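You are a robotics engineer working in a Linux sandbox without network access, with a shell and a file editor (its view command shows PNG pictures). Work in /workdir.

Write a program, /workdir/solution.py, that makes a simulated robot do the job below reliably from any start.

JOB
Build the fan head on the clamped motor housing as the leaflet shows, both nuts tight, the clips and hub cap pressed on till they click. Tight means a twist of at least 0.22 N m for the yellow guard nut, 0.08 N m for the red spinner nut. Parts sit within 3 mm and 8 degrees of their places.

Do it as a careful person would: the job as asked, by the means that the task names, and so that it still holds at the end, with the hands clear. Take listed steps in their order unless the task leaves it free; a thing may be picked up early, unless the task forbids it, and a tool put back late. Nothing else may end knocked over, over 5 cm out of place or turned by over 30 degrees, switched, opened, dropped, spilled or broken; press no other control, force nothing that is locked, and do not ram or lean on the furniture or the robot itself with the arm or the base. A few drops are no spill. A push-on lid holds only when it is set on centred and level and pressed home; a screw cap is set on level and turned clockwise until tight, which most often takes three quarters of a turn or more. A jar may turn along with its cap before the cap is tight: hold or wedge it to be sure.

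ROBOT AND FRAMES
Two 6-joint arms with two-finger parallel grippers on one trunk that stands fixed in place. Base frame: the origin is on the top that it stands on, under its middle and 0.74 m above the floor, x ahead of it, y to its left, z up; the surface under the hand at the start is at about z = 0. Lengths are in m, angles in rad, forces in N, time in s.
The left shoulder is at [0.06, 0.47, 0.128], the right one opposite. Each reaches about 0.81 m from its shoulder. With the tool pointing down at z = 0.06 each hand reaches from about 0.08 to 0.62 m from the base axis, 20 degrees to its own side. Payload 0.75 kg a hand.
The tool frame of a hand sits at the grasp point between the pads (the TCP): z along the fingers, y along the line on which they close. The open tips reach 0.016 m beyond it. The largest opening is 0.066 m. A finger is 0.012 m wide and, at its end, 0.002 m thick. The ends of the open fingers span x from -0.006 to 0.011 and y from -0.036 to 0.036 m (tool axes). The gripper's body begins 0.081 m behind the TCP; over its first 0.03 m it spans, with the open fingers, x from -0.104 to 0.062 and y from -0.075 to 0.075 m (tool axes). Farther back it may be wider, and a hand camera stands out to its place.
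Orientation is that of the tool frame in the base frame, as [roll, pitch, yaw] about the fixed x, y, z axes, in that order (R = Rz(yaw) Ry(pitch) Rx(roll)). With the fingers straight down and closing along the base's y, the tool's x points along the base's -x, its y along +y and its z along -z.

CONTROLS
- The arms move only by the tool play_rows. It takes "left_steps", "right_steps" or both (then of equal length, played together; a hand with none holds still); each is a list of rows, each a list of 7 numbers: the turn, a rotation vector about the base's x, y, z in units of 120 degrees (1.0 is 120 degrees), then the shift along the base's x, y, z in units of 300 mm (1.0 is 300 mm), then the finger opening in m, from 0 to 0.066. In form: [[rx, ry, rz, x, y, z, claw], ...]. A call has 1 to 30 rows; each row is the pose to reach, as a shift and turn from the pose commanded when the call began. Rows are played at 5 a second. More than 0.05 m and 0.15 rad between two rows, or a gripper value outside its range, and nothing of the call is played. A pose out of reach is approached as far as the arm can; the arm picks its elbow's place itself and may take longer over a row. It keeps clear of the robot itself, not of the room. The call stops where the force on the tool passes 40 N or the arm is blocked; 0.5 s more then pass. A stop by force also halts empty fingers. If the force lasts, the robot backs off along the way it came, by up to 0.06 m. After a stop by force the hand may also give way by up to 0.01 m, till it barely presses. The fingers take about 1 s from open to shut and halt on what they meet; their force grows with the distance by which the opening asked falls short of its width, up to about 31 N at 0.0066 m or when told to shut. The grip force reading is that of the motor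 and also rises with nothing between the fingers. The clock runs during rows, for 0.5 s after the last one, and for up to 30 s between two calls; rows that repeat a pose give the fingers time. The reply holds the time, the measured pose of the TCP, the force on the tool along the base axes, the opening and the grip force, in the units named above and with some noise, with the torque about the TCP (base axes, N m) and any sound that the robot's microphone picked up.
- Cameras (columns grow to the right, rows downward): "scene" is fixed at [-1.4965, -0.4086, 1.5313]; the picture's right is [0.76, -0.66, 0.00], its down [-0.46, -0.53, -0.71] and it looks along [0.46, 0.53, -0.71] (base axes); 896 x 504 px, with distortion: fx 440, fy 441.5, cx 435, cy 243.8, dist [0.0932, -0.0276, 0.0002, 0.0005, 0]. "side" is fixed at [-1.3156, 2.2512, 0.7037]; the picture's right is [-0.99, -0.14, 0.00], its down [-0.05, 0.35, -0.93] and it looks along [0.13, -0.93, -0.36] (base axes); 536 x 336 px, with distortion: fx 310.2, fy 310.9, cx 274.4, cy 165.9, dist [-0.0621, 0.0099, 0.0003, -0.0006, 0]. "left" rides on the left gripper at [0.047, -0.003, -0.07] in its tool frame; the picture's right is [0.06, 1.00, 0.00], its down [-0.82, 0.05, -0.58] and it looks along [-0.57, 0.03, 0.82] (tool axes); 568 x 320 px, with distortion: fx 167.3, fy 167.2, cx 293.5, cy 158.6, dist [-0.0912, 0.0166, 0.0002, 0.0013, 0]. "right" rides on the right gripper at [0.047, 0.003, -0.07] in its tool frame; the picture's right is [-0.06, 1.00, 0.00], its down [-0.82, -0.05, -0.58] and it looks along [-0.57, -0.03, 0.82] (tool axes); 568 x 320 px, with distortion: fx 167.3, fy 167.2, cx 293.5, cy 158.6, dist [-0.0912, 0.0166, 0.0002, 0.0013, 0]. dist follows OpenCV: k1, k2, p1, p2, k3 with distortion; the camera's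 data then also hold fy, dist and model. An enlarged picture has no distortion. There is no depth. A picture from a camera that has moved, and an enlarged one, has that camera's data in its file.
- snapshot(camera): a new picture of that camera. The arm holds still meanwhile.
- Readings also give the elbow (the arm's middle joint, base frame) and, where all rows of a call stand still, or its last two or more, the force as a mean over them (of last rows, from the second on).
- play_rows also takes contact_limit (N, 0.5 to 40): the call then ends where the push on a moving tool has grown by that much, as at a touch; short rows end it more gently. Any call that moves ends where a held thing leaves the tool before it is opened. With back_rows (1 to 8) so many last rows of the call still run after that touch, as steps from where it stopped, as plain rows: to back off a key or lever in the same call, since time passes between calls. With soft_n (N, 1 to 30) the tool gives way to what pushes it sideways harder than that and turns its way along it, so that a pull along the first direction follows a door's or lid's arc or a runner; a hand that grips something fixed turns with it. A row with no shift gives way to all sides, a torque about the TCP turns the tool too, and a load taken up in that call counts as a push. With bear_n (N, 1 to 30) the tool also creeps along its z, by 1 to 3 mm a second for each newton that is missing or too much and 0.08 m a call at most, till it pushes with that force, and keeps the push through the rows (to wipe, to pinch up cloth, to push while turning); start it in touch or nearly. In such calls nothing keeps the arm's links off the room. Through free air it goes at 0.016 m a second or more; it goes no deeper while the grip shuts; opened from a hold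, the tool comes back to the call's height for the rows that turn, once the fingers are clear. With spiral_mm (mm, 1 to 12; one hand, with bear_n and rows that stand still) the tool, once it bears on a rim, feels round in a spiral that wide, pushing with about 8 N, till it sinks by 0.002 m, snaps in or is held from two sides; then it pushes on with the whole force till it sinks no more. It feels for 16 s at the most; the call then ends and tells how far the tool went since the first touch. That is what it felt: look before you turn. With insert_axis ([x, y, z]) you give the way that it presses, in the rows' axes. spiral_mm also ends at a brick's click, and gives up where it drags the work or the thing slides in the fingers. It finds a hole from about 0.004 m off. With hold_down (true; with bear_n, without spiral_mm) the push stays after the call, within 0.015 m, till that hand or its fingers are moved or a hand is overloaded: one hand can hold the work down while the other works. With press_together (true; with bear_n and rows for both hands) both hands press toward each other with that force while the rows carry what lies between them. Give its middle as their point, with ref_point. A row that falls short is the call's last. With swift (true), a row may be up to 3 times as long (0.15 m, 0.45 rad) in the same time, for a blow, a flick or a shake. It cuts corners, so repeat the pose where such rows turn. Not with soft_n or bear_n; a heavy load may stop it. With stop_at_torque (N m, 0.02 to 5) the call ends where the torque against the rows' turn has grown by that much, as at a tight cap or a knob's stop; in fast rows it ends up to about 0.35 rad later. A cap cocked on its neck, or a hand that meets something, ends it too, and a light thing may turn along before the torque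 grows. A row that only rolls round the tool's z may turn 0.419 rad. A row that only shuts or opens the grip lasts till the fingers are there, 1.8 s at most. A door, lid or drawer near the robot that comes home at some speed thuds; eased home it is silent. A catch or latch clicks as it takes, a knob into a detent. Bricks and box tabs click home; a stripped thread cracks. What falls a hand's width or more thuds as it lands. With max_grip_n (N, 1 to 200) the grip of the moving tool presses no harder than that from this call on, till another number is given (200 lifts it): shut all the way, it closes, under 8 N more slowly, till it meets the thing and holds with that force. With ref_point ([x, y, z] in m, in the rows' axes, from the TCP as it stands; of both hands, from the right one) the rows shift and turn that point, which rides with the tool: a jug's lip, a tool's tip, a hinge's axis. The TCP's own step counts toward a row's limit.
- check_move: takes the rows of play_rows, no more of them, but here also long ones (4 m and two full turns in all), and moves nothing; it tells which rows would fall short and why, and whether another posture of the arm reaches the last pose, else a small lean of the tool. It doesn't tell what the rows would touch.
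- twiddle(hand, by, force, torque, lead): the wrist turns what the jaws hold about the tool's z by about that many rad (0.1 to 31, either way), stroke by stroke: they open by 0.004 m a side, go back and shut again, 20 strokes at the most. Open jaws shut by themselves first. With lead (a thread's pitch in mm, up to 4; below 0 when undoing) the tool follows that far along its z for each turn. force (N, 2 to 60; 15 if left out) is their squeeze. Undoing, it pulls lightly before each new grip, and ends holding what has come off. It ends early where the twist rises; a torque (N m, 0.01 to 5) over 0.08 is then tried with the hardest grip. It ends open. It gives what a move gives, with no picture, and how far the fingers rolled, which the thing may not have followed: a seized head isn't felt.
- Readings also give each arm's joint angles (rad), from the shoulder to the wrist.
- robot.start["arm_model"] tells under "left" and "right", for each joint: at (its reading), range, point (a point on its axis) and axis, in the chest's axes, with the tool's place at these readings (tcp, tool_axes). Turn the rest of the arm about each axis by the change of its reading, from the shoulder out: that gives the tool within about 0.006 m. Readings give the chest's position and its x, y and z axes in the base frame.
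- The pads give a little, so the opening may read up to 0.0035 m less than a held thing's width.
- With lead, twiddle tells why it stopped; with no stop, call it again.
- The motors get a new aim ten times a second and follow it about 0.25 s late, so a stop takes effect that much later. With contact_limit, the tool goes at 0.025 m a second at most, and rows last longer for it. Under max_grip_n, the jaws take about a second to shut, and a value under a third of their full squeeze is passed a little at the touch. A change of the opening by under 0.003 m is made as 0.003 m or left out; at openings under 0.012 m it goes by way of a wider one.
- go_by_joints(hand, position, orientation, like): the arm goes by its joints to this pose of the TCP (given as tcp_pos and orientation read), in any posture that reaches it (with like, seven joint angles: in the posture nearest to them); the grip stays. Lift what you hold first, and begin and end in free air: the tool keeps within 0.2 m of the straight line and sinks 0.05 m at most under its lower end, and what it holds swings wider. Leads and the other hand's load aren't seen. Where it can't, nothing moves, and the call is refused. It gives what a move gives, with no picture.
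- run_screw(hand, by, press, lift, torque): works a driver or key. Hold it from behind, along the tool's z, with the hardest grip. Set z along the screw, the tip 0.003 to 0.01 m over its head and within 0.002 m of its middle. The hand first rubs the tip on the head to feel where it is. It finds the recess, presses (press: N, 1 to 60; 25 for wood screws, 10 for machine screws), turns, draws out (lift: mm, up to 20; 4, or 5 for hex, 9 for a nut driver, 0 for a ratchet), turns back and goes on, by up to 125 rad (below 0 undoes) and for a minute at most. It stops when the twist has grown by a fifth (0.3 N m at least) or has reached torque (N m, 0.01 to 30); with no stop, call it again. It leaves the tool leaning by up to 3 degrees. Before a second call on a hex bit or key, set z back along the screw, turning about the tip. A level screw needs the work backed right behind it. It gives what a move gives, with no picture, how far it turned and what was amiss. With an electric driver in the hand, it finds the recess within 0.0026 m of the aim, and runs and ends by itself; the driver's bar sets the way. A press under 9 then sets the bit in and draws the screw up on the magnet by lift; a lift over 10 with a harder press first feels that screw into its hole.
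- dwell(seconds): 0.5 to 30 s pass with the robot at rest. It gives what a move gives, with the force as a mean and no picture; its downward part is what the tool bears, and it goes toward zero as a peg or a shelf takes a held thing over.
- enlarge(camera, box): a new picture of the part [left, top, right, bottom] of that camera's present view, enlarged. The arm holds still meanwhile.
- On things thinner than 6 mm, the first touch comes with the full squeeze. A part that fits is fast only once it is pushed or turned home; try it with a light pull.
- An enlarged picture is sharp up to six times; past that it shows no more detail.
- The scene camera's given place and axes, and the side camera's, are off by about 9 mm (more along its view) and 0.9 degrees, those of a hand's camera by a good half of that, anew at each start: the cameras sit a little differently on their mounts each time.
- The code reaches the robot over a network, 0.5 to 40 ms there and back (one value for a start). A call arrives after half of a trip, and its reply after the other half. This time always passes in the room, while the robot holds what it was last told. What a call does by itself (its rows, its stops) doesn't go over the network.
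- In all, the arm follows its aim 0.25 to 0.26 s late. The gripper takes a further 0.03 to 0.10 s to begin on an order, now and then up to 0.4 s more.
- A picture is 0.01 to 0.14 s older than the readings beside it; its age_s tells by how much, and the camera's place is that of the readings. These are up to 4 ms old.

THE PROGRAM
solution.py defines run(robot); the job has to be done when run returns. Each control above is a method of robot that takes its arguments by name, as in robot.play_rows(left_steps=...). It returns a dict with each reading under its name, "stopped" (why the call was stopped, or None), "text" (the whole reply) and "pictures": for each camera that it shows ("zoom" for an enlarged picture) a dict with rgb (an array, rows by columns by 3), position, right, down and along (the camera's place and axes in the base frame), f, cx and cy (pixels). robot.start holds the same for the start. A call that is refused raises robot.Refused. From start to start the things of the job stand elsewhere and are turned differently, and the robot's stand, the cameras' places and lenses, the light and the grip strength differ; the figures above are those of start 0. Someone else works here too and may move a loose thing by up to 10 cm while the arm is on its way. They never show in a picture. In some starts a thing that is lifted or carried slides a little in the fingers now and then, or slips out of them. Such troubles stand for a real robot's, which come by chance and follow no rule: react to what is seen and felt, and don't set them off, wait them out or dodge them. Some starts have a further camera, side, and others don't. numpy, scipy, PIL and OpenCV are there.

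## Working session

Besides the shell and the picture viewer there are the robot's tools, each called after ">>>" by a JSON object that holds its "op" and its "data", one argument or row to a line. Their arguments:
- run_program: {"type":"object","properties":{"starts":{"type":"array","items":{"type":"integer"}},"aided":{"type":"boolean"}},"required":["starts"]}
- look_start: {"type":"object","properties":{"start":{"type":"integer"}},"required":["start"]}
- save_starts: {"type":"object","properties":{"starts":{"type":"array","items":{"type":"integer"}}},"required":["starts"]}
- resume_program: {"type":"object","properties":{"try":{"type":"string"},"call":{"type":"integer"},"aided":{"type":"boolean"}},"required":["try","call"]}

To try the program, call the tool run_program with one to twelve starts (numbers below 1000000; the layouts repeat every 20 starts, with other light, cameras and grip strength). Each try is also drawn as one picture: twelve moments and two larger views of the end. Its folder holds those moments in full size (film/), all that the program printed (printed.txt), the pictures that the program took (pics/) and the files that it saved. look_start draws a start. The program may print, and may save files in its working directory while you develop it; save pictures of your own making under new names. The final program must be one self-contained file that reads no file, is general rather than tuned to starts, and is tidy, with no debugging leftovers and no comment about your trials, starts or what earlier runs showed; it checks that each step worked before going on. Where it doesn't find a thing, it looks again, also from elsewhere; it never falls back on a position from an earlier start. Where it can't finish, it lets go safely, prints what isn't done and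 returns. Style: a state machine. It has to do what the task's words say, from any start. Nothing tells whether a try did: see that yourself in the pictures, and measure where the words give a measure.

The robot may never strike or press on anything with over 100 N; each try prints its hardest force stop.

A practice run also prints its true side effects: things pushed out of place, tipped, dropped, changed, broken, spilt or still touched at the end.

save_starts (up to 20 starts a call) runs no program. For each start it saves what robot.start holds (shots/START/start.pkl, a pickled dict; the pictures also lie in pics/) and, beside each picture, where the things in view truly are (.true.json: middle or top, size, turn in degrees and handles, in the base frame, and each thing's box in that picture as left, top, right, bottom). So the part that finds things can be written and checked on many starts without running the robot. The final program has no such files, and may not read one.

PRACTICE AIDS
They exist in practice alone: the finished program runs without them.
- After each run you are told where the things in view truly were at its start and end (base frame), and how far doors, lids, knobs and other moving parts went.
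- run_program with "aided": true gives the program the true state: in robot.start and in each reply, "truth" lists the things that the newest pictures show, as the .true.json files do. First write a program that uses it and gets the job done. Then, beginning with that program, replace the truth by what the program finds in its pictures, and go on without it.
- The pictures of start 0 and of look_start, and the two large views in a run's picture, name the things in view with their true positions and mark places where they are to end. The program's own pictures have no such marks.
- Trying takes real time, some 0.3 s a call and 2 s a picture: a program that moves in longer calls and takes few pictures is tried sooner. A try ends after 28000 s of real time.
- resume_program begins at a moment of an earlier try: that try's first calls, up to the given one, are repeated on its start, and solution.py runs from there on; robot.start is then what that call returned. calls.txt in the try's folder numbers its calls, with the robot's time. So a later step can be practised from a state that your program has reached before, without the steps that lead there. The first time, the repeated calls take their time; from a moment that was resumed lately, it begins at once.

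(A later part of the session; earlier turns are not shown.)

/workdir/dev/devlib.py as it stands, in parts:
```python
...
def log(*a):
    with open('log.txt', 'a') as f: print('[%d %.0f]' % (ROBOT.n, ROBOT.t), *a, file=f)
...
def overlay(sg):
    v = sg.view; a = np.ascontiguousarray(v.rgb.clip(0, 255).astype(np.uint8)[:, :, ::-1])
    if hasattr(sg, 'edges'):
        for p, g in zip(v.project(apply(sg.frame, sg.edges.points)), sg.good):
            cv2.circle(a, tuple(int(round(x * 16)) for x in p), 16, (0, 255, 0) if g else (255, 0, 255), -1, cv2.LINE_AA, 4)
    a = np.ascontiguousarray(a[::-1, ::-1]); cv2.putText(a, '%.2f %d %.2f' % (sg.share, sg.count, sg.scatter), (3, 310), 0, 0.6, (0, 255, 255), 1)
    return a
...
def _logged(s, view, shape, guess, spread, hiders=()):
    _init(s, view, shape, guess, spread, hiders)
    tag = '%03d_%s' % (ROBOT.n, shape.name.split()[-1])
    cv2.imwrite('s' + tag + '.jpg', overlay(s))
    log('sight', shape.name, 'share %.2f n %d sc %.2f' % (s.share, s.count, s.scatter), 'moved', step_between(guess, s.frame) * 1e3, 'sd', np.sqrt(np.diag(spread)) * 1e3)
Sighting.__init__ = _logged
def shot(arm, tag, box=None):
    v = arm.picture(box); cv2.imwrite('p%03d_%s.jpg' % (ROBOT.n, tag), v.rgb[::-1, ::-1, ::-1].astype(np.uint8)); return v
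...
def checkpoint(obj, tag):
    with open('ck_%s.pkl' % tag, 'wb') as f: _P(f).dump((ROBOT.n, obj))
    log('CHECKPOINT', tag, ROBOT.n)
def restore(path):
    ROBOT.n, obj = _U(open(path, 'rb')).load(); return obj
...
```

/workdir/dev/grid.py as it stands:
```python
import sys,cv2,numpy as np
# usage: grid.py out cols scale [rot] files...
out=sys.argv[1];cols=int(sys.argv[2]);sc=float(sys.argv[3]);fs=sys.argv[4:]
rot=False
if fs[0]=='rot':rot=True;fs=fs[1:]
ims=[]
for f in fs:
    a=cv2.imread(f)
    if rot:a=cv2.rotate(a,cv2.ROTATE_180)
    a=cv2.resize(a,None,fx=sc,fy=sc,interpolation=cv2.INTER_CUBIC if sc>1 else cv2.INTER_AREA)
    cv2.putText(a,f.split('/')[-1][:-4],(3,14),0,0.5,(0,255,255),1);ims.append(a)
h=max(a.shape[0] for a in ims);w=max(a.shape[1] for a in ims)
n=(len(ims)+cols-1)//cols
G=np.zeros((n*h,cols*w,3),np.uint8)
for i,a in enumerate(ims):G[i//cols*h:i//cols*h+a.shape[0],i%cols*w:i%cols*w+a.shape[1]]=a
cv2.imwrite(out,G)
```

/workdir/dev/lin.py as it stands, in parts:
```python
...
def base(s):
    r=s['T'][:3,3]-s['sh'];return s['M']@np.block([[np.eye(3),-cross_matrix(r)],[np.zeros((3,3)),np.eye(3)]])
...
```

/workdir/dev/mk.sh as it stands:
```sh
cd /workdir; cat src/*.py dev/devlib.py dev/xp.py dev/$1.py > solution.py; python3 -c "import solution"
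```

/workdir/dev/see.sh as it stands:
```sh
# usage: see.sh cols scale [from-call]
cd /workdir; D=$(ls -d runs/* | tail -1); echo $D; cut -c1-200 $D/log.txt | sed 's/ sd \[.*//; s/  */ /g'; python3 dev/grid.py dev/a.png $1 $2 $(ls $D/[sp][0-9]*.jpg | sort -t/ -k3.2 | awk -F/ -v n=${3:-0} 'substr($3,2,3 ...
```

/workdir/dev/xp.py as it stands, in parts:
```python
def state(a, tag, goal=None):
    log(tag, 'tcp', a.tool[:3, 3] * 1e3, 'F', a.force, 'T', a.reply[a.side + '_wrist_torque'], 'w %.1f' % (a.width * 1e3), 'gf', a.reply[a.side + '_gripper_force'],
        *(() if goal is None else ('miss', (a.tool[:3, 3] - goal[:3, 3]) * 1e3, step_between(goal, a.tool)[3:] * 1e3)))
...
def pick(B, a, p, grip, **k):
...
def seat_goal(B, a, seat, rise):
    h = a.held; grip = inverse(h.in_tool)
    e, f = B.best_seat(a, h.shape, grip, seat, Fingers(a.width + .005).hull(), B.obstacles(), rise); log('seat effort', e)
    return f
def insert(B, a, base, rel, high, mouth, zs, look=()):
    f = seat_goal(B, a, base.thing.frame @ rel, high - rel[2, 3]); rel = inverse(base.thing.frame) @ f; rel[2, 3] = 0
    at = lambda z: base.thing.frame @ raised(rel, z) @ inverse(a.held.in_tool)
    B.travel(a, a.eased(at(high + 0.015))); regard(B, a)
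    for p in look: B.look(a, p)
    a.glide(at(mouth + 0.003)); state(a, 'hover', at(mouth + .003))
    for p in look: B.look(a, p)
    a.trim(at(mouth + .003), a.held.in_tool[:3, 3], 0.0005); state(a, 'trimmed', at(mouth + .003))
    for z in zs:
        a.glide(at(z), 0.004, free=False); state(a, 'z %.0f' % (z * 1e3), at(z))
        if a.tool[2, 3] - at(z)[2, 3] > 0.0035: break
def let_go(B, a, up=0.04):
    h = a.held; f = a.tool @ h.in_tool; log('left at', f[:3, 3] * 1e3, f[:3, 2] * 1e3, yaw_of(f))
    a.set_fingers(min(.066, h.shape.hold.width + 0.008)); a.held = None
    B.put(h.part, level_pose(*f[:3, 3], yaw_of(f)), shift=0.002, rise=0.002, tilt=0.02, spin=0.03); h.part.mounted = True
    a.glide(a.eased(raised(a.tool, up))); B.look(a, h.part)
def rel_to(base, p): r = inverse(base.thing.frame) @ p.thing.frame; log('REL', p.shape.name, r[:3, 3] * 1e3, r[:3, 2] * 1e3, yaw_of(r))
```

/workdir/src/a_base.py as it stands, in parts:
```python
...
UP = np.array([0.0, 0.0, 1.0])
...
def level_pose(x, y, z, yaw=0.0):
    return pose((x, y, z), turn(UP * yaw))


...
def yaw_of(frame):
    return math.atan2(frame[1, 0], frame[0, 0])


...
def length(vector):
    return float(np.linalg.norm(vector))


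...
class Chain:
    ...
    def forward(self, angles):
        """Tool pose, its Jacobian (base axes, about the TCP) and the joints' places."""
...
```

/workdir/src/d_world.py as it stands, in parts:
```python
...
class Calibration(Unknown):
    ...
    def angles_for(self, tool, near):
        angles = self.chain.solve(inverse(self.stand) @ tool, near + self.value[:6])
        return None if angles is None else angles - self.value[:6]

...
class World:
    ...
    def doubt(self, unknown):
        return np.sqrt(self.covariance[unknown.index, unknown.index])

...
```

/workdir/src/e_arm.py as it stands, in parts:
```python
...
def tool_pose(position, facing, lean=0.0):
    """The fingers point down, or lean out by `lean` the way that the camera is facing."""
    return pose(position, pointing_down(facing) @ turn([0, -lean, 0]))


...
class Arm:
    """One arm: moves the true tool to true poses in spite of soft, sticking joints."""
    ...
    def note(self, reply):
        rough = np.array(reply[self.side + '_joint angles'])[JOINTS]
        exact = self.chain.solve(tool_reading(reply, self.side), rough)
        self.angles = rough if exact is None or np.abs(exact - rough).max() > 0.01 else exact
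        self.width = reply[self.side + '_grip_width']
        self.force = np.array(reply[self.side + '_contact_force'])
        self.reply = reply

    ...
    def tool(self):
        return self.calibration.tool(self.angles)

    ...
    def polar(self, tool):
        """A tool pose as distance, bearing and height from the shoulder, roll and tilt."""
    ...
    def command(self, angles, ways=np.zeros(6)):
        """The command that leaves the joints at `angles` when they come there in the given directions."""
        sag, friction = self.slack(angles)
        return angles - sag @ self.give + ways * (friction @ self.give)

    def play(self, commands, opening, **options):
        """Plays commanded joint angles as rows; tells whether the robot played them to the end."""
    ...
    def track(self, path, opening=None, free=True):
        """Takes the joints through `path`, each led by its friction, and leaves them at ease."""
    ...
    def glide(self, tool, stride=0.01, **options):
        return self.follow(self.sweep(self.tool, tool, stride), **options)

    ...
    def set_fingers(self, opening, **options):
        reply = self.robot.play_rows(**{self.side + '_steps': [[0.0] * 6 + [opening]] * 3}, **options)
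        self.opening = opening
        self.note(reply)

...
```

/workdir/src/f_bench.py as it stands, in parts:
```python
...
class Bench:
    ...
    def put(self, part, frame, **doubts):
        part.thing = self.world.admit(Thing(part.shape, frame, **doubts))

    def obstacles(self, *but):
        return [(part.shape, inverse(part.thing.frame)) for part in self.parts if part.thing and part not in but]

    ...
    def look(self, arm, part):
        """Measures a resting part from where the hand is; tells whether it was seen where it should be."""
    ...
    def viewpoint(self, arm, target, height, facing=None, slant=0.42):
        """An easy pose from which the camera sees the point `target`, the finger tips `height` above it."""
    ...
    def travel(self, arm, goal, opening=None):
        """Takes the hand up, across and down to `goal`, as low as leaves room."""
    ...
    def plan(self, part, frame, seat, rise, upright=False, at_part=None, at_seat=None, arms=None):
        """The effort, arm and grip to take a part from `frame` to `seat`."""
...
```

View /workdir/dev/a.png

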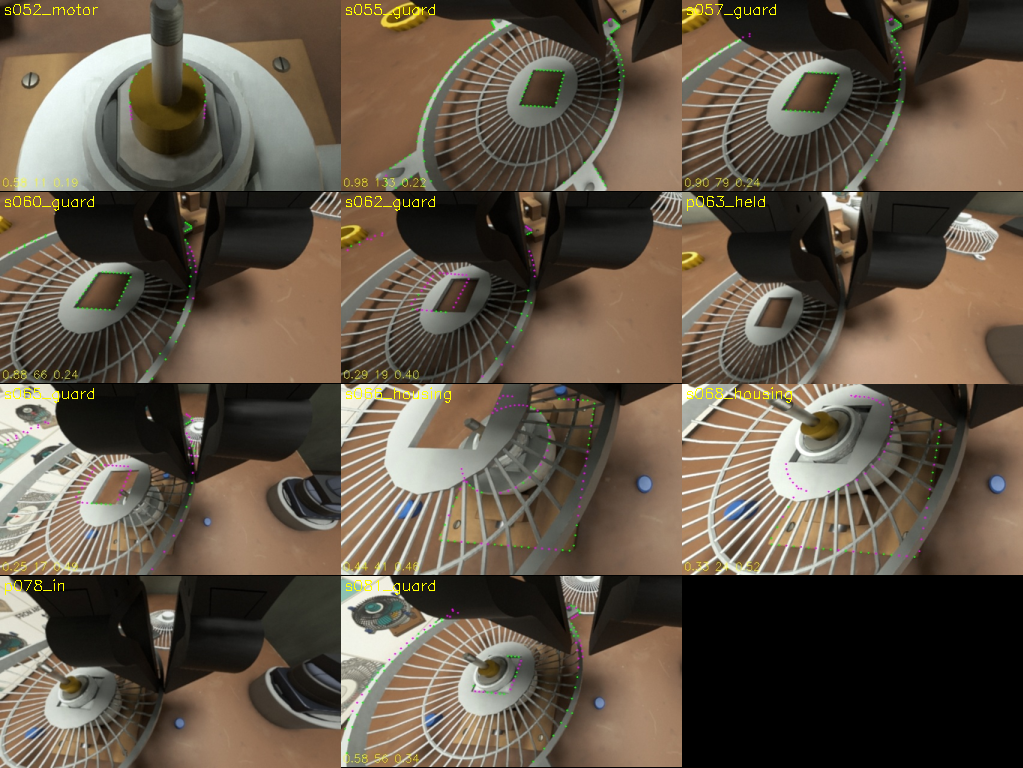

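```bash
cd /workdir; python3 - <<'E'
s=open('dev/devlib.py').read()
s=s.replace('''    cv2.imwrite('s' + tag + '.jpg', overlay(s))
''','''    cv2.imwrite('s' + tag + '.jpg', overlay(s))
    pickle.dump(dict(pic=dict(rgb=view.rgb.astype(np.uint8), f=view.focal[0], fy=view.focal[1], cx=view.centre[0], cy=view.centre[1], dist=view.dist), guess=guess, spread=spread,
                     frame=s.frame, name=shape.name, opening=view.opening, mount=view.calibration.mount, tool=view.calibration.tool(view.angles)), open('s' + tag + '.pkl', 'wb'))
''')
open('dev/devlib.py','w').write(s)
E
cat > dev/x2.py <<'E'

def main(robot):
    B, P = restore('/workdir/runs/014_start4/ck_rear_in.pkl'); L, R = B.arms; H = P[Housing]
    g = P[RearGuard]; t = g.thing.position + UP * .02
    B.put(g, H.thing.frame @ level_pose(0, 0, 0.070), shift=0.001, rise=0.001, tilt=0.01, spin=0.03)
    B.travel(L, B.viewpoint(L, t, .1), opening=.066); B.look(L, g); rel_to(H, g)
    n = P[GuardNut]; seat = level_pose(0, 0, 0.0736)
    ob = B.obstacles(n, g)
    e, a, grip = B.plan(n, n.thing.frame, H.thing.frame @ seat, 0.06, upright=True, at_seat=ob); log('plan', e, a.side, grip[:3, 3] * 1e3, grip[:3, 2], a.polar(n.thing.frame @ grip))
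    pick(B, a, n, grip); checkpoint((B, P), 'ynut')
    gt = g.thing; g.thing = None; f = seat_goal(B, a, H.thing.frame @ seat, .06); g.thing = gt
    insert(B, a, H, seat, 0.126, 0.0857, [0.083, 0.080, 0.077, 0.074, 0.071], [g], f); shot(a, 'on', [190, 60, 390, 172])
    checkpoint((B, P), 'ynut_on')
    r = robot.twiddle(hand=a.side, by=9.0, force=25, torque=0.3, lead=2.5); a.note(r); log(r['text']); state(a, 'twiddled'); shot(a, 'tw', [190, 60, 390, 172])
E
python3 - <<'E'
s=open('/workdir/dev/xp.py').read()
s=s.replace('''look=()):
    f = seat_goal(B, a, base.thing.frame @ rel, high - rel[2, 3]);''','''look=(), f=None):
    f = seat_goal(B, a, base.thing.frame @ rel, high - rel[2, 3]) if f is None else f;''')
open('/workdir/dev/xp.py','w').write(s)
E
sh dev/mk.sh x2
```

```text
(no output)
```

>>> {"op": "resume_program", "data": {
  "try": "014_start4",
  "call": 81
}}

```text
start 4: the program ran to its end; ended at 193 s after 26 calls; force stops 0; side effects: fh nut is still touched; picture: runs/015_start4/film.png
truly, at the start (base frame, m): fan motor middle [0.462, -0.025, 0.039], turned 42.0 degrees; grey rear guard middle [0.214, 0.227, 0.022], turned -33.0 degrees; teal rotor middle [0.541, 0.232, 0.01], turned 170.0 degrees; white front guard middle [0.218, -0.223, 0.026], turned -162.0 degrees; yellow guard nut middle [0.436, 0.392, 0.007], turned -71.0 degrees; red spinner nut middle [0.448, -0.292, 0.008], turned 6.0 degrees; teal hub cap middle [0.489, -0.399, 0.007], turned 29.0 degrees; blue guard clip middle [0.298, -0.055, 0.007], turned 24.0 degrees; blue guard clip middle [0.416, 0.08, 0.007], turned -32.0 degrees; blue guard clip middle [0.36, -0.385, 0.007], turned -150.0 degrees; leaflet middle [0.634, -0.09, 0.133], turned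 -90.0 degrees
truly, at the end (base frame, m): fan motor middle [0.31, 0.03, 0.087], turned 89.0 degrees; grey rear guard middle [0.31, 0.029, 0.092], turned -89.0 degrees; teal rotor middle [0.541, 0.232, 0.01], turned 170.0 degrees; white front guard middle [0.218, -0.223, 0.026], turned -162.0 degrees; yellow guard nut middle [0.31, 0.03, 0.087], turned 50.0 degrees; red spinner nut middle [0.448, -0.292, 0.008], turned 6.0 degrees; teal hub cap middle [0.489, -0.399, 0.007], turned 29.0 degrees; blue guard clip middle [0.298, -0.055, 0.007], turned 24.0 degrees; blue guard clip middle [0.416, 0.08, 0.007], turned -32.0 degrees; blue guard clip middle [0.36, -0.385, 0.007], turned -150.0 degrees; leaflet middle [0.634, -0.09, 0.133], turned -90.0 degrees
```

```bash
cd /workdir; sh dev/see.sh 4 0.45 50;  D=$(ls -d runs/* | tail -1); grep -A30 -i "twiddle" $D/log.txt | cut -c1-900 | head -5
```

```text
runs/015_start4
[83 130] sight grey rear guard share 0.90 n 164 sc 0.26 moved [-0.7 0.17 -0.41 2.1 1.08 15.2 ]
[83 130] REL grey rear guard [-0.64 -0.73 69.53] [ 0.65 -1.59 1000. ] 0.01549270643255505
[83 130] plan 1.5944220845737802 left [ 0. 0. 19.] [ 0. 0. -1.] [ 0.38 -0.2 0.02 0.01 0. -0. ]
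[85 134] sight yellow guard nut share 0.95 n 100 sc 0.31 moved [-0.52 5.05 1.98 6.84 2.2 0.24]
[87 136] sight yellow guard nut share 0.88 n 92 sc 0.41 moved [-0.43 0.07 0.85 2.27 -0.25 0.46]
[88 139] at part tcp [439.54 393.63 19.28] F [-3.3 1.1 -0.9] T [0.03, 0.21, 0.05] w 65.5 gf 0.0 miss [-0.36 0.21 0.2 ] [2.08 0.06 1.1 ]
[89 140] shut tcp [440.22 393.49 19.46] F [-0.5 0.2 -0.7] T [0.03, 0.28, 0.07] w 51.1 gf 32.7 miss [0.32 0.07 0.38] [-0.25 -3.71 1.85]
[90 140] sight yellow guard nut share 0.95 n 94 sc 0.35 moved [-0.18 0.02 0.58 -2.93 1.44 0. ]
[90 140] held in tool [ 0.44 0.03 18.8 ] axis [ -6.97 0.47 -999.98] world axis [ 3.21 -0.43 999.99]
[91 142] lifted tcp [441.25 393.16 38.03] F [ 2.4 0.2 -1.5] T [-0.05, -0.06, 0.01] w 51.1 gf 33.1
[92 142] sight yellow guard nut share 0.91 n 91 sc 0.35 moved [-0.04 -0.01 0.01 -0.77 1.52 -0. ]
[92 142] held in tool [ 0.48 0.06 18.78] axis [ -8.4 -0.46 -999.96] world axis [ 8.2 0.79 999.97]
[92 142] CHECKPOINT ynut 92
[92 142] seat effort 1.6924420630606625
[94 148] sight yellow guard nut share 0.71 n 71 sc 0.54 moved [ 0.48 0.45 -0.91 13.82 -9.62 0.01]
[94 148] held in tool [-0.15 -0.13 19.7 ] axis [ 8.37 0.93 -999.96] world axis [-15.85 36.35 999.21]
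[95 148] sight grey rear guard share 0.90 n 123 sc 0.27 moved [ 0.36 1.12 0.39 3.89 -1.42 2.11]
[96 151] hover tcp [314.76 29.35 108.17] F [ 1.9 -3. 0.1] T [0.13, 0.04, 0.0] w 51.1 gf 33.2 miss [-0.28 0.29 -0.19] [-0.29 -0.53 -4.66]
[97 151] sight grey rear guard share 0.80 n 74 sc 0.28 moved [0.04 0.45 0.28 2.27 0.07 3.61]
[101 158] trimmed tcp [314.86 29.05 109.99] F [-4.7 8.6 -3.9] T [-0.04, -0.07, 0.0] w 51.1 gf 32.5 miss [-0.18 -0.02 1.64] [ 1.9 1. -1.9]
[102 160] z 83 tcp [315.9 28.97 100.73] F [-1.1 3. -2.9] T [-0.44, 0.05, -0.05] w 51.1 gf 32.9 miss [ 0.86 -0.09 -1.93] [-1.54 0.57 4.93]
[103 162] z 80 tcp [315.92 29.06 100.77] F [-2.4 5.4 0.2] T [0.07, -0.07, -0.01] w 51.1 gf 32.9 miss [ 0.88 -0. 1.11] [ 0.17 -2.56 3.49]
[104 164] z 77 tcp [315.94 29.07 100.77] F [-3.6 4.3 1.8] T [-0.07, -0.19, -0.04] w 51.1 gf 32.1 miss [0.9 0.01 4.12] [-0.43 -8.57 3.68]
[105 164] CHECKPOINT ynut_on 105
[106 193] REPLY twiddle the arm has no room for the strokes {}
[106 193] time: 192.8
left_tcp_pos: [0.3135, 0.0294, 0.0983]
left_orientation: [-3.046, 0.005, -0.965]
left_contact_force: [-0.3, 1.5, 0.3]
left_wrist_torque: [-0.28, 0.05, 0.32]
left_grip_width: 0.0519
left_gripper_force: 22.3
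left_joint angles: [1.086, 0.585, 0.0, 1.147, -0.096, 1.426, -3.009]
left_elbow: [0.1599, 0.2801, 0.3451]
right_tcp_pos: [0.3125, -0.427, 0.2114]
right_orientation: [-3.129, -0.061, 3.122]
right_contact_force: [0.5, 0.7, 0.0]
right_wrist_torque: [0.02, -0.01, -0.04]
right_grip_width: 0.0238
right_gripper_force: 0.1
right_joint angles: [0.169, -0.297, 0.0, 1.939, -0.002, 1.562, 0.188]
right_elbow: [0.0302, -0.475, 0.4321]
chest position: [-0.0001, -0.0001, 0.128]
chest axes: [[1.0, 0.0, 0.0], [0.0, 1.0, 0.0], [0.0, 0.0, 1.0]]
fingers rolled: 3.368
strokes: 5
stopped: the arm has no room for the strokes
[106 193] twiddled tcp [315.18 29.72 99.55] F [-0.3 1.5 0.3] T [-0.28, 0.05, 0.32] w 51.9 gf 22.3
[107 193] cpu 0.736619842
[106 193] REPLY twiddle the arm has no room for the strokes {}
[106 193] time: 192.8
left_tcp_pos: [0.3135, 0.0294, 0.0983]
left_orientation: [-3.046, 0.005, -0.965]
left_contact_force: [-0.3, 1.5, 0.3]
```

View /workdir/dev/a.png

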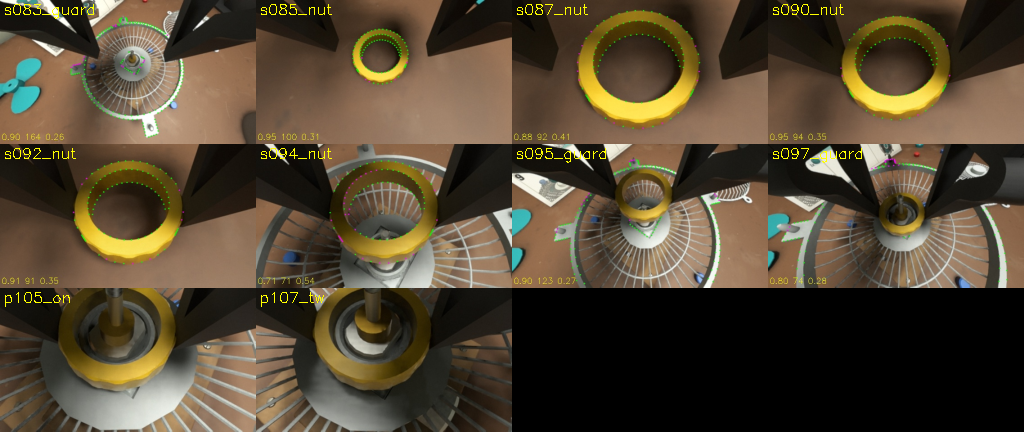

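```bash
cd /workdir; cat > dev/x2.py <<'E'

def main(robot):
    B, P = restore('/workdir/runs/015_start4/ck_ynut_on.pkl'); L, R = B.arms; H = P[Housing]; a = L
    log(a.angles)
    for by, lead in ((0.5, 2.5), (1.2, 2.5), (2.0, None), (3.0, 2.5)):
        k = {} if lead is None else dict(lead=lead)
        r = robot.twiddle(hand=a.side, by=by, force=25, torque=0.3, **k); a.note(r); log(by, lead, r['text'].split('chest axes')[1].split('\n')[1:], a.angles); state(a, 'twiddled')
E
sh dev/mk.sh x2
```

```text
(no output)
```

>>> {"op": "resume_program", "data": {
  "try": "015_start4",
  "call": 105
}}

```text
start 4: the program ran to its end; ended at 260 s after 4 calls; force stops 0; side effects: none; picture: runs/016_start4/film.png
truly, at the start (base frame, m): fan motor middle [0.462, -0.025, 0.039], turned 42.0 degrees; grey rear guard middle [0.214, 0.227, 0.022], turned -33.0 degrees; teal rotor middle [0.541, 0.232, 0.01], turned 170.0 degrees; white front guard middle [0.218, -0.223, 0.026], turned -162.0 degrees; yellow guard nut middle [0.436, 0.392, 0.007], turned -71.0 degrees; red spinner nut middle [0.448, -0.292, 0.008], turned 6.0 degrees; teal hub cap middle [0.489, -0.399, 0.007], turned 29.0 degrees; blue guard clip middle [0.298, -0.055, 0.007], turned 24.0 degrees; blue guard clip middle [0.416, 0.08, 0.007], turned -32.0 degrees; blue guard clip middle [0.36, -0.385, 0.007], turned -150.0 degrees; leaflet middle [0.634, -0.09, 0.133], turned -90.0 degrees
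truly, at the end (base frame, m): fan motor middle [0.31, 0.03, 0.087], turned 89.0 degrees; grey rear guard middle [0.309, 0.029, 0.092], turned -90.0 degrees; teal rotor middle [0.541, 0.232, 0.01], turned 170.0 degrees; white front guard middle [0.218, -0.223, 0.026], turned -162.0 degrees; yellow guard nut middle [0.31, 0.03, 0.086], turned 5.0 degrees; red spinner nut middle [0.448, -0.292, 0.008], turned 6.0 degrees; teal hub cap middle [0.489, -0.399, 0.007], turned 29.0 degrees; blue guard clip middle [0.189, 0.045, 0.007], turned 2.0 degrees; blue guard clip middle [0.298, -0.055, 0.007], turned 24.0 degrees; blue guard clip middle [0.416, 0.08, 0.007], turned -32.0 degrees; blue guard clip middle [0.36, -0.385, 0.007], turned -150.0 degrees; leaflet middle [0.634, -0.09, 0.133], turned -90.0 degrees
```

```bash
cd /workdir; D=$(ls -d runs/* | tail -1); cat $D/log.txt
```

```text
[105 0] [ 1.08  0.58  1.14 -0.09  1.43  0.1 ]
[106 169] 0.5 2.5 ['fingers rolled: 0.506', 'strokes: 1'] [ 1.08  0.58  1.15 -0.09  1.42 -0.4 ]
[106 169] twiddled tcp [315.36  28.46 100.2 ] F [ 1.  -3.   2.8] T [0.29, 0.02, 0.02] w 65.1 gf 0.0
[107 176] 1.2 2.5 ['fingers rolled: 1.204', 'strokes: 2'] [ 1.08  0.58  1.15 -0.09  1.42 -1.6 ]
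[107 176] twiddled tcp [316.07  28.6   99.17] F [ 3.2 -6.1  3.8] T [0.21, 0.19, 0.1] w 65.1 gf 0.0
[108 198] 2.0 None ['fingers rolled: 2.007', 'strokes: 3'] [ 1.08  0.58  1.16 -0.08  1.41 -2.52]
[108 198] twiddled tcp [315.58  29.05  98.55] F [-4.5  7.1 -3. ] T [-0.17, -0.16, -0.03] w 65.5 gf 0.0
[109 260] 3.0 2.5 ['fingers rolled: 0.454', 'strokes: 3'] [ 1.09  0.59  1.17 -0.11  1.4  -3.01]
[109 260] twiddled tcp [315.3   29.2   90.99] F [-4.1  8.  -2.7] T [-0.3, -0.05, 0.09] w 65.9 gf 0.1
[109 260] cpu 0.0562783
```

```bash
cd /workdir; cat > dev/x2.py <<'E'

def main(robot):
    B, P = restore('/workdir/runs/015_start4/ck_ynut_on.pkl'); L, R = B.arms; H = P[Housing]; a = L; n = P[GuardNut]
    cw = -1; e5 = np.eye(6)[5]; z = a.tool[2, 3]; axis = H.thing.position
    def at(z, roll):
        q = a.angles.copy(); q[5] = roll; t = a.calibration.tool(q)
        return a.calibration.angles_for(tool_pose((axis[0], axis[1], z), yaw_of(t) + math.pi), q)
    for k in range(6):
        r0 = a.angles[5]; span = abs(cw * 2.7 - r0); z = a.tool[2, 3]; N = math.ceil(span / 0.14)
        path = [at(z - 0.001 - 0.0025 * span / 6.28 * i / N, r0 + cw * span * i / N) for i in range(1, N + 1)]
        ways = np.zeros(6); ways[1] = 1; ways[5] = cw
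        done = a.play([a.command(q, ways) for q in path], 0.0, stop_at_torque=0.15); log(k, done, a.angles, a.reply['text'].split('chest axes')[1].split('\n')[1:]); state(a, 'stroke')
        if not done: break
        z = a.tool[2, 3]; a.set_fingers(0.064)
        a.track([at(z, r) for r in np.linspace(a.angles[5], -cw * 2.7, 40)[1:]]); state(a, 'back'); a.set_fingers(0.0)
    checkpoint((B, P), 'stop')
    for i in range(14):
        r = robot.play_rows(left_steps=[[0, 0, -0.02 * (1 if i < 10 else 4) / 2.0944 * (i > 0), 0, 0, 0, 0]] * 2); a.note(r); log('roll %.4f' % a.angles[5], r['left_wrist_torque'], a.tool[:3, 3] * 1e3, r['text'].split('chest axes')[1].split('\n')[1:])
    shot(a, 'tight', [190, 60, 390, 172])
E
sh dev/mk.sh x2
```

```text
(no output)
```

>>> {"op": "resume_program", "data": {
  "try": "015_start4",
  "call": 105
}}

```text
start 4: the program ran to its end; ended at 243 s after 33 calls; force stops 0; side effects: fh rear is still touched; fh nut is still touched; picture: runs/017_start4/film.png
truly, at the start (base frame, m): fan motor middle [0.462, -0.025, 0.039], turned 42.0 degrees; grey rear guard middle [0.214, 0.227, 0.022], turned -33.0 degrees; teal rotor middle [0.541, 0.232, 0.01], turned 170.0 degrees; white front guard middle [0.218, -0.223, 0.026], turned -162.0 degrees; yellow guard nut middle [0.436, 0.392, 0.007], turned -71.0 degrees; red spinner nut middle [0.448, -0.292, 0.008], turned 6.0 degrees; teal hub cap middle [0.489, -0.399, 0.007], turned 29.0 degrees; blue guard clip middle [0.298, -0.055, 0.007], turned 24.0 degrees; blue guard clip middle [0.416, 0.08, 0.007], turned -32.0 degrees; blue guard clip middle [0.36, -0.385, 0.007], turned -150.0 degrees; leaflet middle [0.634, -0.09, 0.133], turned -90.0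 degrees
truly, at the end (base frame, m): fan motor middle [0.31, 0.03, 0.087], turned 89.0 degrees; grey rear guard middle [0.311, 0.03, 0.092], turned -90.0 degrees; teal rotor middle [0.541, 0.232, 0.01], turned 170.0 degrees; white front guard middle [0.218, -0.223, 0.026], turned -162.0 degrees; yellow guard nut middle [0.31, 0.03, 0.082], turned 77.0 degrees; red spinner nut middle [0.448, -0.292, 0.008], turned 6.0 degrees; teal hub cap middle [0.489, -0.399, 0.007], turned 29.0 degrees; blue guard clip middle [0.189, 0.045, 0.007], turned 2.0 degrees; blue guard clip middle [0.298, -0.055, 0.007], turned 24.0 degrees; blue guard clip middle [0.416, 0.08, 0.007], turned -32.0 degrees; blue guard clip middle [0.36, -0.385, 0.007], turned -150.0 degrees; leaflet middle [0.634, -0.09, 0.133], turned -90.0 degrees
```

```bash
cd /workdir; D=$(ls -d runs/* | tail -1); cat $D/log.txt | sed 's/  */ /g'
```

```text
[106 168] 0 True [ 1.08 0.59 1.14 -0.09 1.44 -2.69] []
[106 168] stroke tcp [315.27 29.66 99.43] F [-2.7 3.8 7.4] T [0.01, -0.01, 0.09] w 51.1 gf 32.8
[109 180] back tcp [316.22 29. 99.73] F [-5.7 12.4 -3.7] T [-0.2, -0.11, -0.03] w 64.0 gf 0.1
[112 192] 1 True [ 1.08 0.59 1.15 -0.09 1.42 -2.69] []
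[112 192] stroke tcp [316.14 29.27 97.17] F [-1. 2. 6.6] T [0.23, 0.15, 0.07] w 51.1 gf 32.8
[115 203] back tcp [314.59 30.26 93.59] F [-4.1 7.9 -4.5] T [-0.26, -0.11, -0.05] w 64.0 gf 0.1
[118 214] 2 True [ 1.08 0.59 1.16 -0.09 1.41 -2.69] []
[118 214] stroke tcp [314.94 29.73 91.17] F [-2.2 3.1 8.3] T [0.0, 0.07, 0.07] w 51.9 gf 32.5
[121 225] back tcp [315.37 29.67 90.43] F [-3.4 5.9 -2.5] T [-0.01, -0.05, -0.04] w 64.0 gf 0.0
[123 230] REPLY play_rows stopped in row 12 (left hand): the torque grew by the amount asked; the commanded pose is now the measured one {}
[123 230] 3 False [ 1.08 0.59 1.17 -0.09 1.4 1.27] ['stopped in row 12 (left hand): the torque grew by the amount asked; the commanded pose is now the measured one']
[123 230] stroke tcp [315.91 29.55 89.78] F [ 1.7 -4.3 3.8] T [-0.04, 0.0, -0.1] w 51.9 gf 33.1
[123 230] CHECKPOINT stop 123
[124 230] roll 1.2777 [0.39, 0.11, -0.05] [315.91 29.56 89.87] []
[125 231] roll 1.2783 [0.03, 0.25, 0.11] [315.9 29.57 89.86] []
[126 232] roll 1.2562 [-0.15, -0.23, 0.04] [315.91 29.56 89.87] []
[127 233] roll 1.2335 [0.59, 0.24, 0.09] [315.92 29.55 89.79] []
[128 234] roll 1.2127 [0.81, 0.36, 0.16] [315.93 29.56 89.7 ] []
[129 235] roll 1.1961 [0.76, 0.35, 0.14] [315.93 29.56 89.79] []
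[130 236] roll 1.1793 [0.79, 0.35, 0.14] [315.93 29.57 89.79] []
[131 237] roll 1.1592 [0.9, 0.3, 0.15] [315.85 29.66 89.91] []
[132 238] roll 1.1428 [0.97, 0.34, 0.2] [315.77 29.67 89.92] []
[133 239] roll 1.1106 [0.42, -0.01, 0.08] [315.77 29.65 90.05] []
[134 240] roll 1.0410 [1.08, 0.28, 0.25] [315.71 29.76 90.17] []
[135 241] roll 0.9552 [0.79, 0.23, 0.16] [315.63 29.73 90.23] []
[136 242] roll 0.8853 [0.62, 0.21, 0.29] [315.36 29.83 90.57] []
[137 243] roll 0.7985 [0.85, 0.03, 0.26] [315.2 30. 90.74] []
[138 243] cpu 0.276222737
```

```bash
cd /workdir; cat > dev/x2.py <<'E'

def main(robot):
    B, P = restore('/workdir/runs/015_start4/ck_ynut_on.pkl'); L, R = B.arms; H = P[Housing]; a = L; n = P[GuardNut]
    cw = -1; e5 = np.eye(6)[5]; z = 0.0815 + 0.0205; axis = H.thing.position
    for k in range(6):
        r0 = a.angles[5]; span = abs(cw * 2.7 - r0); N = math.ceil(span / 0.14); drop = 0.0025 * span / 6.28
        d = e5 * cw * span + np.eye(6)[1] * drop / 0.5
        ways = np.zeros(6); ways[1] = .5; ways[5] = cw
        done = a.play([a.command(a.angles + d * i / N, ways) for i in range(1, N + 1)], 0.0, stop_at_torque=0.15); log(k, done, a.angles); state(a, 'stroke')
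        if not done: break
        z -= drop; a.set_fingers(0.064)
        a.track([a.angles + e5 * (r - a.angles[5]) for r in np.linspace(a.angles[5], -cw * 2.7, 40)[1:]]); state(a, 'back')
        goal = tool_pose((axis[0], axis[1], z), yaw_of(a.tool) + math.pi)
        if length(goal[:3, 3] - a.tool[:3, 3]) > 0.001: a.glide(goal); state(a, 'fix', goal)
        a.set_fingers(0.0)
    a.play([a.command(a.angles)], 0.0)
    checkpoint((B, P), 'stop')
    for i in range(20):
        r = robot.play_rows(left_steps=[[0, 0, -0.015 * (1 if i < 14 else 5) / 2.0944 * (i > 0), 0, 0, 0, 0]] * 2); a.note(r); log('roll %.4f' % a.angles[5], r['left_wrist_torque'], a.tool[:3, 3] * 1e3, r['text'].split('chest axes')[1].split('\n')[1:])
    shot(a, 'tight', [190, 60, 390, 172])
E
sh dev/mk.sh x2
```

```text
(no output)
```

>>> {"op": "resume_program", "data": {
  "try": "015_start4",
  "call": 105
}}

```text
start 4: the program ran to its end; ended at 264 s after 44 calls; force stops 0; side effects: fh nut is still touched; picture: runs/018_start4/film.png
truly, at the start (base frame, m): fan motor middle [0.462, -0.025, 0.039], turned 42.0 degrees; grey rear guard middle [0.214, 0.227, 0.022], turned -33.0 degrees; teal rotor middle [0.541, 0.232, 0.01], turned 170.0 degrees; white front guard middle [0.218, -0.223, 0.026], turned -162.0 degrees; yellow guard nut middle [0.436, 0.392, 0.007], turned -71.0 degrees; red spinner nut middle [0.448, -0.292, 0.008], turned 6.0 degrees; teal hub cap middle [0.489, -0.399, 0.007], turned 29.0 degrees; blue guard clip middle [0.298, -0.055, 0.007], turned 24.0 degrees; blue guard clip middle [0.416, 0.08, 0.007], turned -32.0 degrees; blue guard clip middle [0.36, -0.385, 0.007], turned -150.0 degrees; leaflet middle [0.634, -0.09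, 0.133], turned -90.0 degrees
truly, at the end (base frame, m): fan motor middle [0.31, 0.03, 0.087], turned 89.0 degrees; grey rear guard middle [0.31, 0.029, 0.092], turned -89.0 degrees; teal rotor middle [0.541, 0.232, 0.01], turned 170.0 degrees; white front guard middle [0.218, -0.223, 0.026], turned -162.0 degrees; yellow guard nut middle [0.31, 0.03, 0.081], turned -128.0 degrees; red spinner nut middle [0.448, -0.292, 0.008], turned 6.0 degrees; teal hub cap middle [0.489, -0.399, 0.007], turned 29.0 degrees; blue guard clip middle [0.189, 0.045, 0.007], turned 2.0 degrees; blue guard clip middle [0.298, -0.055, 0.007], turned 24.0 degrees; blue guard clip middle [0.416, 0.08, 0.007], turned -32.0 degrees; blue guard clip middle [0.36, -0.385, 0.007], turned -150.0 degrees; leaflet middle [0.634, -0.09, 0.133], turned -90.0 degrees
```

```bash
cd /workdir; D=$(ls -d runs/* | tail -1); cat $D/log.txt | sed 's/  */ /g'
```

```text
[106 169] 0 True [ 1.08 0.59 1.13 -0.09 1.44 -2.7 ]
[106 169] stroke tcp [315.27 29.55 99.44] F [-8.5 14.6 -3.2] T [-0.25, -0.21, 0.05] w 51.1 gf 32.8
[109 181] back tcp [316.84 27.92 101.63] F [-6.1 12.8 -4.4] T [-0.2, -0.18, -0.03] w 64.0 gf 0.1
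[110 183] fix tcp [315.65 27.7 97.84] F [ 5.3 -11. 2.2] T [0.19, 0.18, 0.05] w 64.0 gf 0.1 miss [ 0.7 -1.3 -3.05] [ 0.05 -6.68 0.87]
[113 195] 1 True [ 1.08 0.6 1.13 -0.09 1.44 -2.69]
[113 195] stroke tcp [316.61 28.42 96.16] F [ 3.4 -4.1 3.6] T [0.32, 0.07, 0.11] w 51.1 gf 32.7
[116 206] back tcp [316.2 28.12 97.55] F [ 0.7 -0.9 -0.4] T [0.17, 0.03, -0.01] w 64.0 gf 0.1
[117 208] fix tcp [314.95 28.47 95.76] F [ 1.5 -4.3 -1.6] T [-0.14, 0.06, 0.01] w 64.0 gf 0.1 miss [-0. -0.53 -2.98] [-0.29 -5.52 -1.96]
[120 221] 2 True [ 1.08 0.6 1.14 -0.09 1.42 -2.69]
[120 221] stroke tcp [316.33 28.72 94.37] F [-4.7 6.7 -0.6] T [0.13, -0.21, 0.04] w 51.5 gf 32.4
[123 233] back tcp [316.43 28.53 95.77] F [ 1.2 -3.9 -1.3] T [-0.15, -0.14, -0.04] w 63.6 gf 0.0
[124 234] fix tcp [314.74 29.75 95.78] F [-0.1 -0.4 -1. ] T [-0.02, 0.08, 0.01] w 63.6 gf 0.1 miss [-0.22 0.75 -0.81] [ 0.33 -3.11 -0.24]
[127 245] REPLY play_rows stopped in row 19 (left hand): the torque grew by the amount asked; the commanded pose is now the measured one {}
[127 245] 3 False [ 1.08 0.59 1.16 -0.09 1.42 -2.66]
[127 245] stroke tcp [315.23 29.46 93.94] F [-2. 4.5 -0.1] T [0.04, -0.38, -0.28] w 51.9 gf 32.6
[128 246] CHECKPOINT stop 128
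[129 247] roll -2.6627 [-0.44, -0.07, -0.29] [315.23 29.46 93.94] []
[130 248] roll -2.6630 [-0.37, -0.19, -0.08] [315.22 29.46 93.93] []
[131 249] roll -2.6670 [0.18, -0.31, 0.25] [315.13 29.53 93.99] []
[132 250] roll -2.6682 [0.15, 0.31, 0.35] [315.14 29.54 93.98] []
[133 251] roll -2.6922 [0.29, 0.22, 0.24] [315.55 29.15 93.98] []
[134 252] roll -2.7031 [0.06, -0.03, 0.26] [315.66 29.06 94.08] []
[135 253] roll -2.7187 [0.2, 0.29, 0.3] [315.57 29.05 94.11] []
[136 254] roll -2.7315 [-0.09, -0.12, 0.31] [315.58 29.05 94.21] []
[137 255] roll -2.7427 [-0.1, -0.08, 0.31] [315.58 29.05 94.31] []
[138 256] roll -2.7597 [0.4, 0.18, 0.41] [315.6 29.12 94.37] []
[139 257] roll -2.7720 [0.28, 0.24, 0.42] [315.81 29.03 94.38] []
[140 258] roll -2.7843 [0.06, -0.05, 0.46] [315.81 29.04 94.47] []
[141 258] roll -2.7943 [0.25, 0.31, 0.47] [315.92 28.84 94.67] []
[142 259] roll -2.8091 [0.3, 0.05, 0.53] [315.92 28.84 94.77] []
[143 260] roll -2.8780 [0.45, -0.09, 0.63] [316.71 28.22 94.59] []
[144 261] roll -2.9514 [0.34, -0.07, 0.68] [317.07 27.73 94.24] []
[145 262] roll -3.0090 [0.24, 0.12, 0.43] [317.98 26.47 94.5 ] []
[146 263] roll -3.0090 [0.31, 0.01, 0.47] [317.98 26.47 94.5 ] []
[147 264] roll -3.0090 [0.15, 0.19, 0.58] [317.98 26.48 94.6 ] []
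[148 264] roll -3.0093 [-0.03, 0.38, 0.52] [317.88 26.42 94.64] []
[149 264] cpu 0.210802643
```

```bash
cd /workdir; cat >> dev/devlib.py <<'E'
_track = Arm.track
def _ltrack(s, path, opening=None, free=True):
    q0, give, c0 = s.angles.copy(), s.give.copy(), s.commanded.copy(); t0 = ROBOT.t
    r = _track(s, path, opening, free)
    with open('track.pkl', 'ab') as f: pickle.dump(dict(n=ROBOT.n, side=s.side, q0=q0, path=np.array(path), give=give, q=s.angles.copy(), free=free, done=r, t=(t0, ROBOT.t), held=s.held and s.held.shape.name), f)
    return r
Arm.track = _ltrack
E
cat >> dev/xp.py <<'E'
def but(B, ps, f):
    keep = [p.thing for p in ps]
    for p in ps: p.thing = None
    r = f()
    for p, t in zip(ps, keep): p.thing = t
    return r
E
cat > dev/x2.py <<'E'

def main(robot):
    B, P = restore('/workdir/runs/018_start4/ck_stop.pkl'); L, R = B.arms; H = P[Housing]; a = L; robot.n = 139
    a.note(robot.start); a.commanded = a.chain.forward(a.command(a.angles))[0]; a.doubt[:6, :6] += np.diag([.002] * 3 + [.03] * 3) ** 2
    a.set_fingers(0.066); n = a.held.part; a.held = None; B.put(n, H.thing.frame @ level_pose(0, 0, 0.074), shift=0.001, rise=0.002)
    B.travel(a, B.viewpoint(a, n.thing.position, 0.08)); B.look(a, n); rel_to(H, n); B.look(a, P[RearGuard]); rel_to(H, P[RearGuard]); B.look(a, P[Motor]); rel_to(H, P[Motor])
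    shot(a, 'neck', [220, 60, 370, 145])
    r = P[Rotor]; seat = level_pose(0, 0, 0.0957)
    e, a, grip = B.plan(r, r.thing.frame, H.thing.frame @ seat, 0.04); log('plan', e, a.side, grip[:3, 3] * 1e3, grip[:3, 2], a.polar(r.thing.frame @ grip))
    pick(B, a, r, grip); checkpoint((B, P), 'rotor')
    insert(B, a, H, seat, 0.126, 0.126, [0.121, 0.115, 0.105, 0.098, 0.093], [P[RearGuard]]); shot(a, 'on', [190, 60, 390, 172]); let_go(B, a, 0.05); rel_to(H, r)
    checkpoint((B, P), 'rotor_in')
E
sh dev/mk.sh x2
```

```text
(no output)
```

>>> {"op": "resume_program", "data": {
  "try": "018_start4",
  "call": 139
}}

```text
start 4: the program ran to its end; ended at 302 s after 31 calls; force stops 0; side effects: none; picture: runs/019_start4/film.png
truly, at the start (base frame, m): fan motor middle [0.462, -0.025, 0.039], turned 42.0 degrees; grey rear guard middle [0.214, 0.227, 0.022], turned -33.0 degrees; teal rotor middle [0.541, 0.232, 0.01], turned 170.0 degrees; white front guard middle [0.218, -0.223, 0.026], turned -162.0 degrees; yellow guard nut middle [0.436, 0.392, 0.007], turned -71.0 degrees; red spinner nut middle [0.448, -0.292, 0.008], turned 6.0 degrees; teal hub cap middle [0.489, -0.399, 0.007], turned 29.0 degrees; blue guard clip middle [0.298, -0.055, 0.007], turned 24.0 degrees; blue guard clip middle [0.416, 0.08, 0.007], turned -32.0 degrees; blue guard clip middle [0.36, -0.385, 0.007], turned -150.0 degrees; leaflet middle [0.634, -0.09, 0.133], turned -90.0 degrees
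truly, at the end (base frame, m): fan motor middle [0.31, 0.03, 0.087], turned 90.0 degrees; grey rear guard middle [0.31, 0.029, 0.092], turned -89.0 degrees; teal rotor middle [0.313, 0.037, 0.106], turned 105.0 degrees; white front guard middle [0.218, -0.223, 0.026], turned -162.0 degrees; yellow guard nut middle [0.31, 0.03, 0.081], turned -125.0 degrees; red spinner nut middle [0.448, -0.292, 0.008], turned 6.0 degrees; teal hub cap middle [0.489, -0.399, 0.007], turned 29.0 degrees; blue guard clip middle [0.189, 0.045, 0.007], turned 2.0 degrees; blue guard clip middle [0.298, -0.055, 0.007], turned 24.0 degrees; blue guard clip middle [0.416, 0.08, 0.007], turned -32.0 degrees; blue guard clip middle [0.36, -0.385, 0.007], turned -150.0 degrees; leaflet middle [0.634, -0.09, 0.133], turned -90.0 degrees
```

```bash
cd /workdir; sh dev/see.sh 4 0.45 50
```

```text
runs/019_start4
[142 264] sight yellow guard nut share 0.72 n 58 sc 0.40 moved [ 0.68 0.56 0.06 -0.17 0.82 0.17]
[142 264] REL yellow guard nut [ 0.21 -0.26 73.84] [ 0.09 0.01 1000. ] -5.0541986805965795e-05
[143 264] sight grey rear guard share 0.88 n 133 sc 0.25 moved [ 0.29 0.77 -0.08 -0.06 1. -1.39]
[143 264] REL grey rear guard [-0.23 -0.47 69.54] [ 1.05 -2.4 1000. ] 0.016164346395774083
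[144 264] sight fan motor share 0.75 n 15 sc 0.40 moved [ 0.28 -0.51 0.22 6.43 4.41 0.02]
[144 264] REL fan motor [-0.29 0.45 48.34] [ 5.34 1.55 999.98] 1.5728542509911696
[145 264] plan 0.9570468056880945 left [-3.19 -0.85 28. ] [ 0. 0. -1.] [ 0.55 -0.46 0.03 0.55 0. -0. ]
[147 268] sight teal rotor share 1.00 n 111 sc 0.25 moved [-0.58 -3.25 -0.14 0.39 -0.06 9.43]
[149 271] sight teal rotor share 0.99 n 96 sc 0.27 moved [ 0.06 0.04 -0.02 -0.02 -0.25 0.51]
[150 273] at part tcp [554.66 228.08 28.24] F [ 0.2 -0.3 -1.6] T [0.0, -0.05, -0.01] w 44.1 gf 0.0 miss [ 1.27 -0.17 0.31] [-0.7 -4.49 -0.99]
[151 275] shut tcp [554.86 228.08 28.44] F [-0.3 0.8 0.6] T [0.07, -0.01, 0.02] w 30.0 gf 32.9 miss [ 1.47 -0.17 0.51] [-0.68 -4.5 -0.89]
[152 275] sight teal rotor share 0.96 n 79 sc 0.29 moved [-0.01 0.33 0.18 1.69 -0.71 -0.2 ]
[152 275] held in tool [ 4.95 -0.03 28.32] axis [ -5.62 2.12 -999.98] world axis [ 0.97 1.59 1000. ]
[153 277] lifted tcp [554.87 229.25 46.18] F [-1.4 1.8 -2.6] T [-0.04, -0.2, -0.02] w 30.0 gf 33.0
[154 277] sight teal rotor share 0.95 n 78 sc 0.31 moved [ 0. -0.01 -0.01 0.44 -0.17 -0.1 ]
[154 277] held in tool [ 4.95 -0.02 28.32] axis [ -5.9 2.51 -999.98] world axis [ 0.38 -1.68 1000. ]
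[154 277] CHECKPOINT rotor 154
[154 277] seat effort 0.8638150661834031
[156 282] sight teal rotor share 0.89 n 73 sc 0.43 moved [-0.13 0.02 -0.46 3.01 -5.14 0.07]
[156 282] held in tool [ 4.83 -0.08 28.79] axis [ -11.64 4.07 -999.92] world axis [ 0.87 -2.89 1000. ]
[157 282] sight grey rear guard share 0.77 n 87 sc 0.25 moved [ 0.2 0.68 0.09 2.38 -1.96 0.33]
[158 284] hover tcp [316.56 24.76 155.74] F [ 1.3 -3.5 -0.3] T [-0.03, 0.05, 0.01] w 30.0 gf 32.6 miss [-0.53 -0.5 -2.08] [-0.68 0.96 0.71]
[159 284] sight grey rear guard share 0.83 n 91 sc 0.23 moved [ 0.13 0.55 -0.05 1.28 -1.74 1.31]
[161 288] trimmed tcp [316.83 25.29 156.1 ] F [ 5.5 -9.6 2.7] T [0.29, 0.07, 0.06] w 30.0 gf 33.3 miss [-0.25 0.01 -1.71] [-2.68 1.13 0.75]
[162 290] z 121 tcp [316.83 25.53 148.64] F [ 8. -15.7 4.3] T [0.2, 0.2, 0.0] w 30.0 gf 32.7 miss [-0.25 0.26 -1.18] [-0.68 0.69 1.52]
[163 292] z 115 tcp [316.63 25.79 141.83] F [ 5.4 -10.6 2.3] T [0.26, 0.07, 0.02] w 30.0 gf 32.6 miss [-0.46 0.52 -1.98] [-0.33 4.65 1.11]
[164 294] z 105 tcp [316.64 26.05 133.85] F [-3.7 5.8 -4.6] T [-0.24, -0.19, -0.04] w 30.0 gf 32.6 miss [-0.44 0.78 0.03] [0.39 2.45 0.58]
[165 296] z 98 tcp [317.05 26.25 128.1 ] F [-5.8 12.1 -6.5] T [-0.28, -0.17, -0.05] w 30.0 gf 32.9 miss [-0.04 0.98 1.28] [-2.68 2.74 0.1 ]
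[166 298] z 93 tcp [317.09 26.03 124.55] F [-0.7 0.3 -0.5] T [0.09, 0.03, 0.0] w 30.0 gf 33.3 miss [-0. 0.76 2.73] [-0.16 -1.61 -0.38]
[167 298] left at [314.87 29.87 95.7 ] [ -1.15 1.56 1000. ] 1.840235226033801
[170 302] sight teal rotor share 0.92 n 82 sc 0.48 moved [ 0.44 0.13 0.13 3.24 -2.15 0.22]
[170 302] REL teal rotor [-0.42 0.27 95.58] [ 2.93 -3.53 999.99] 1.8320538099084556
[170 302] CHECKPOINT rotor_in 170
[170 302] cpu 1.334094023
```

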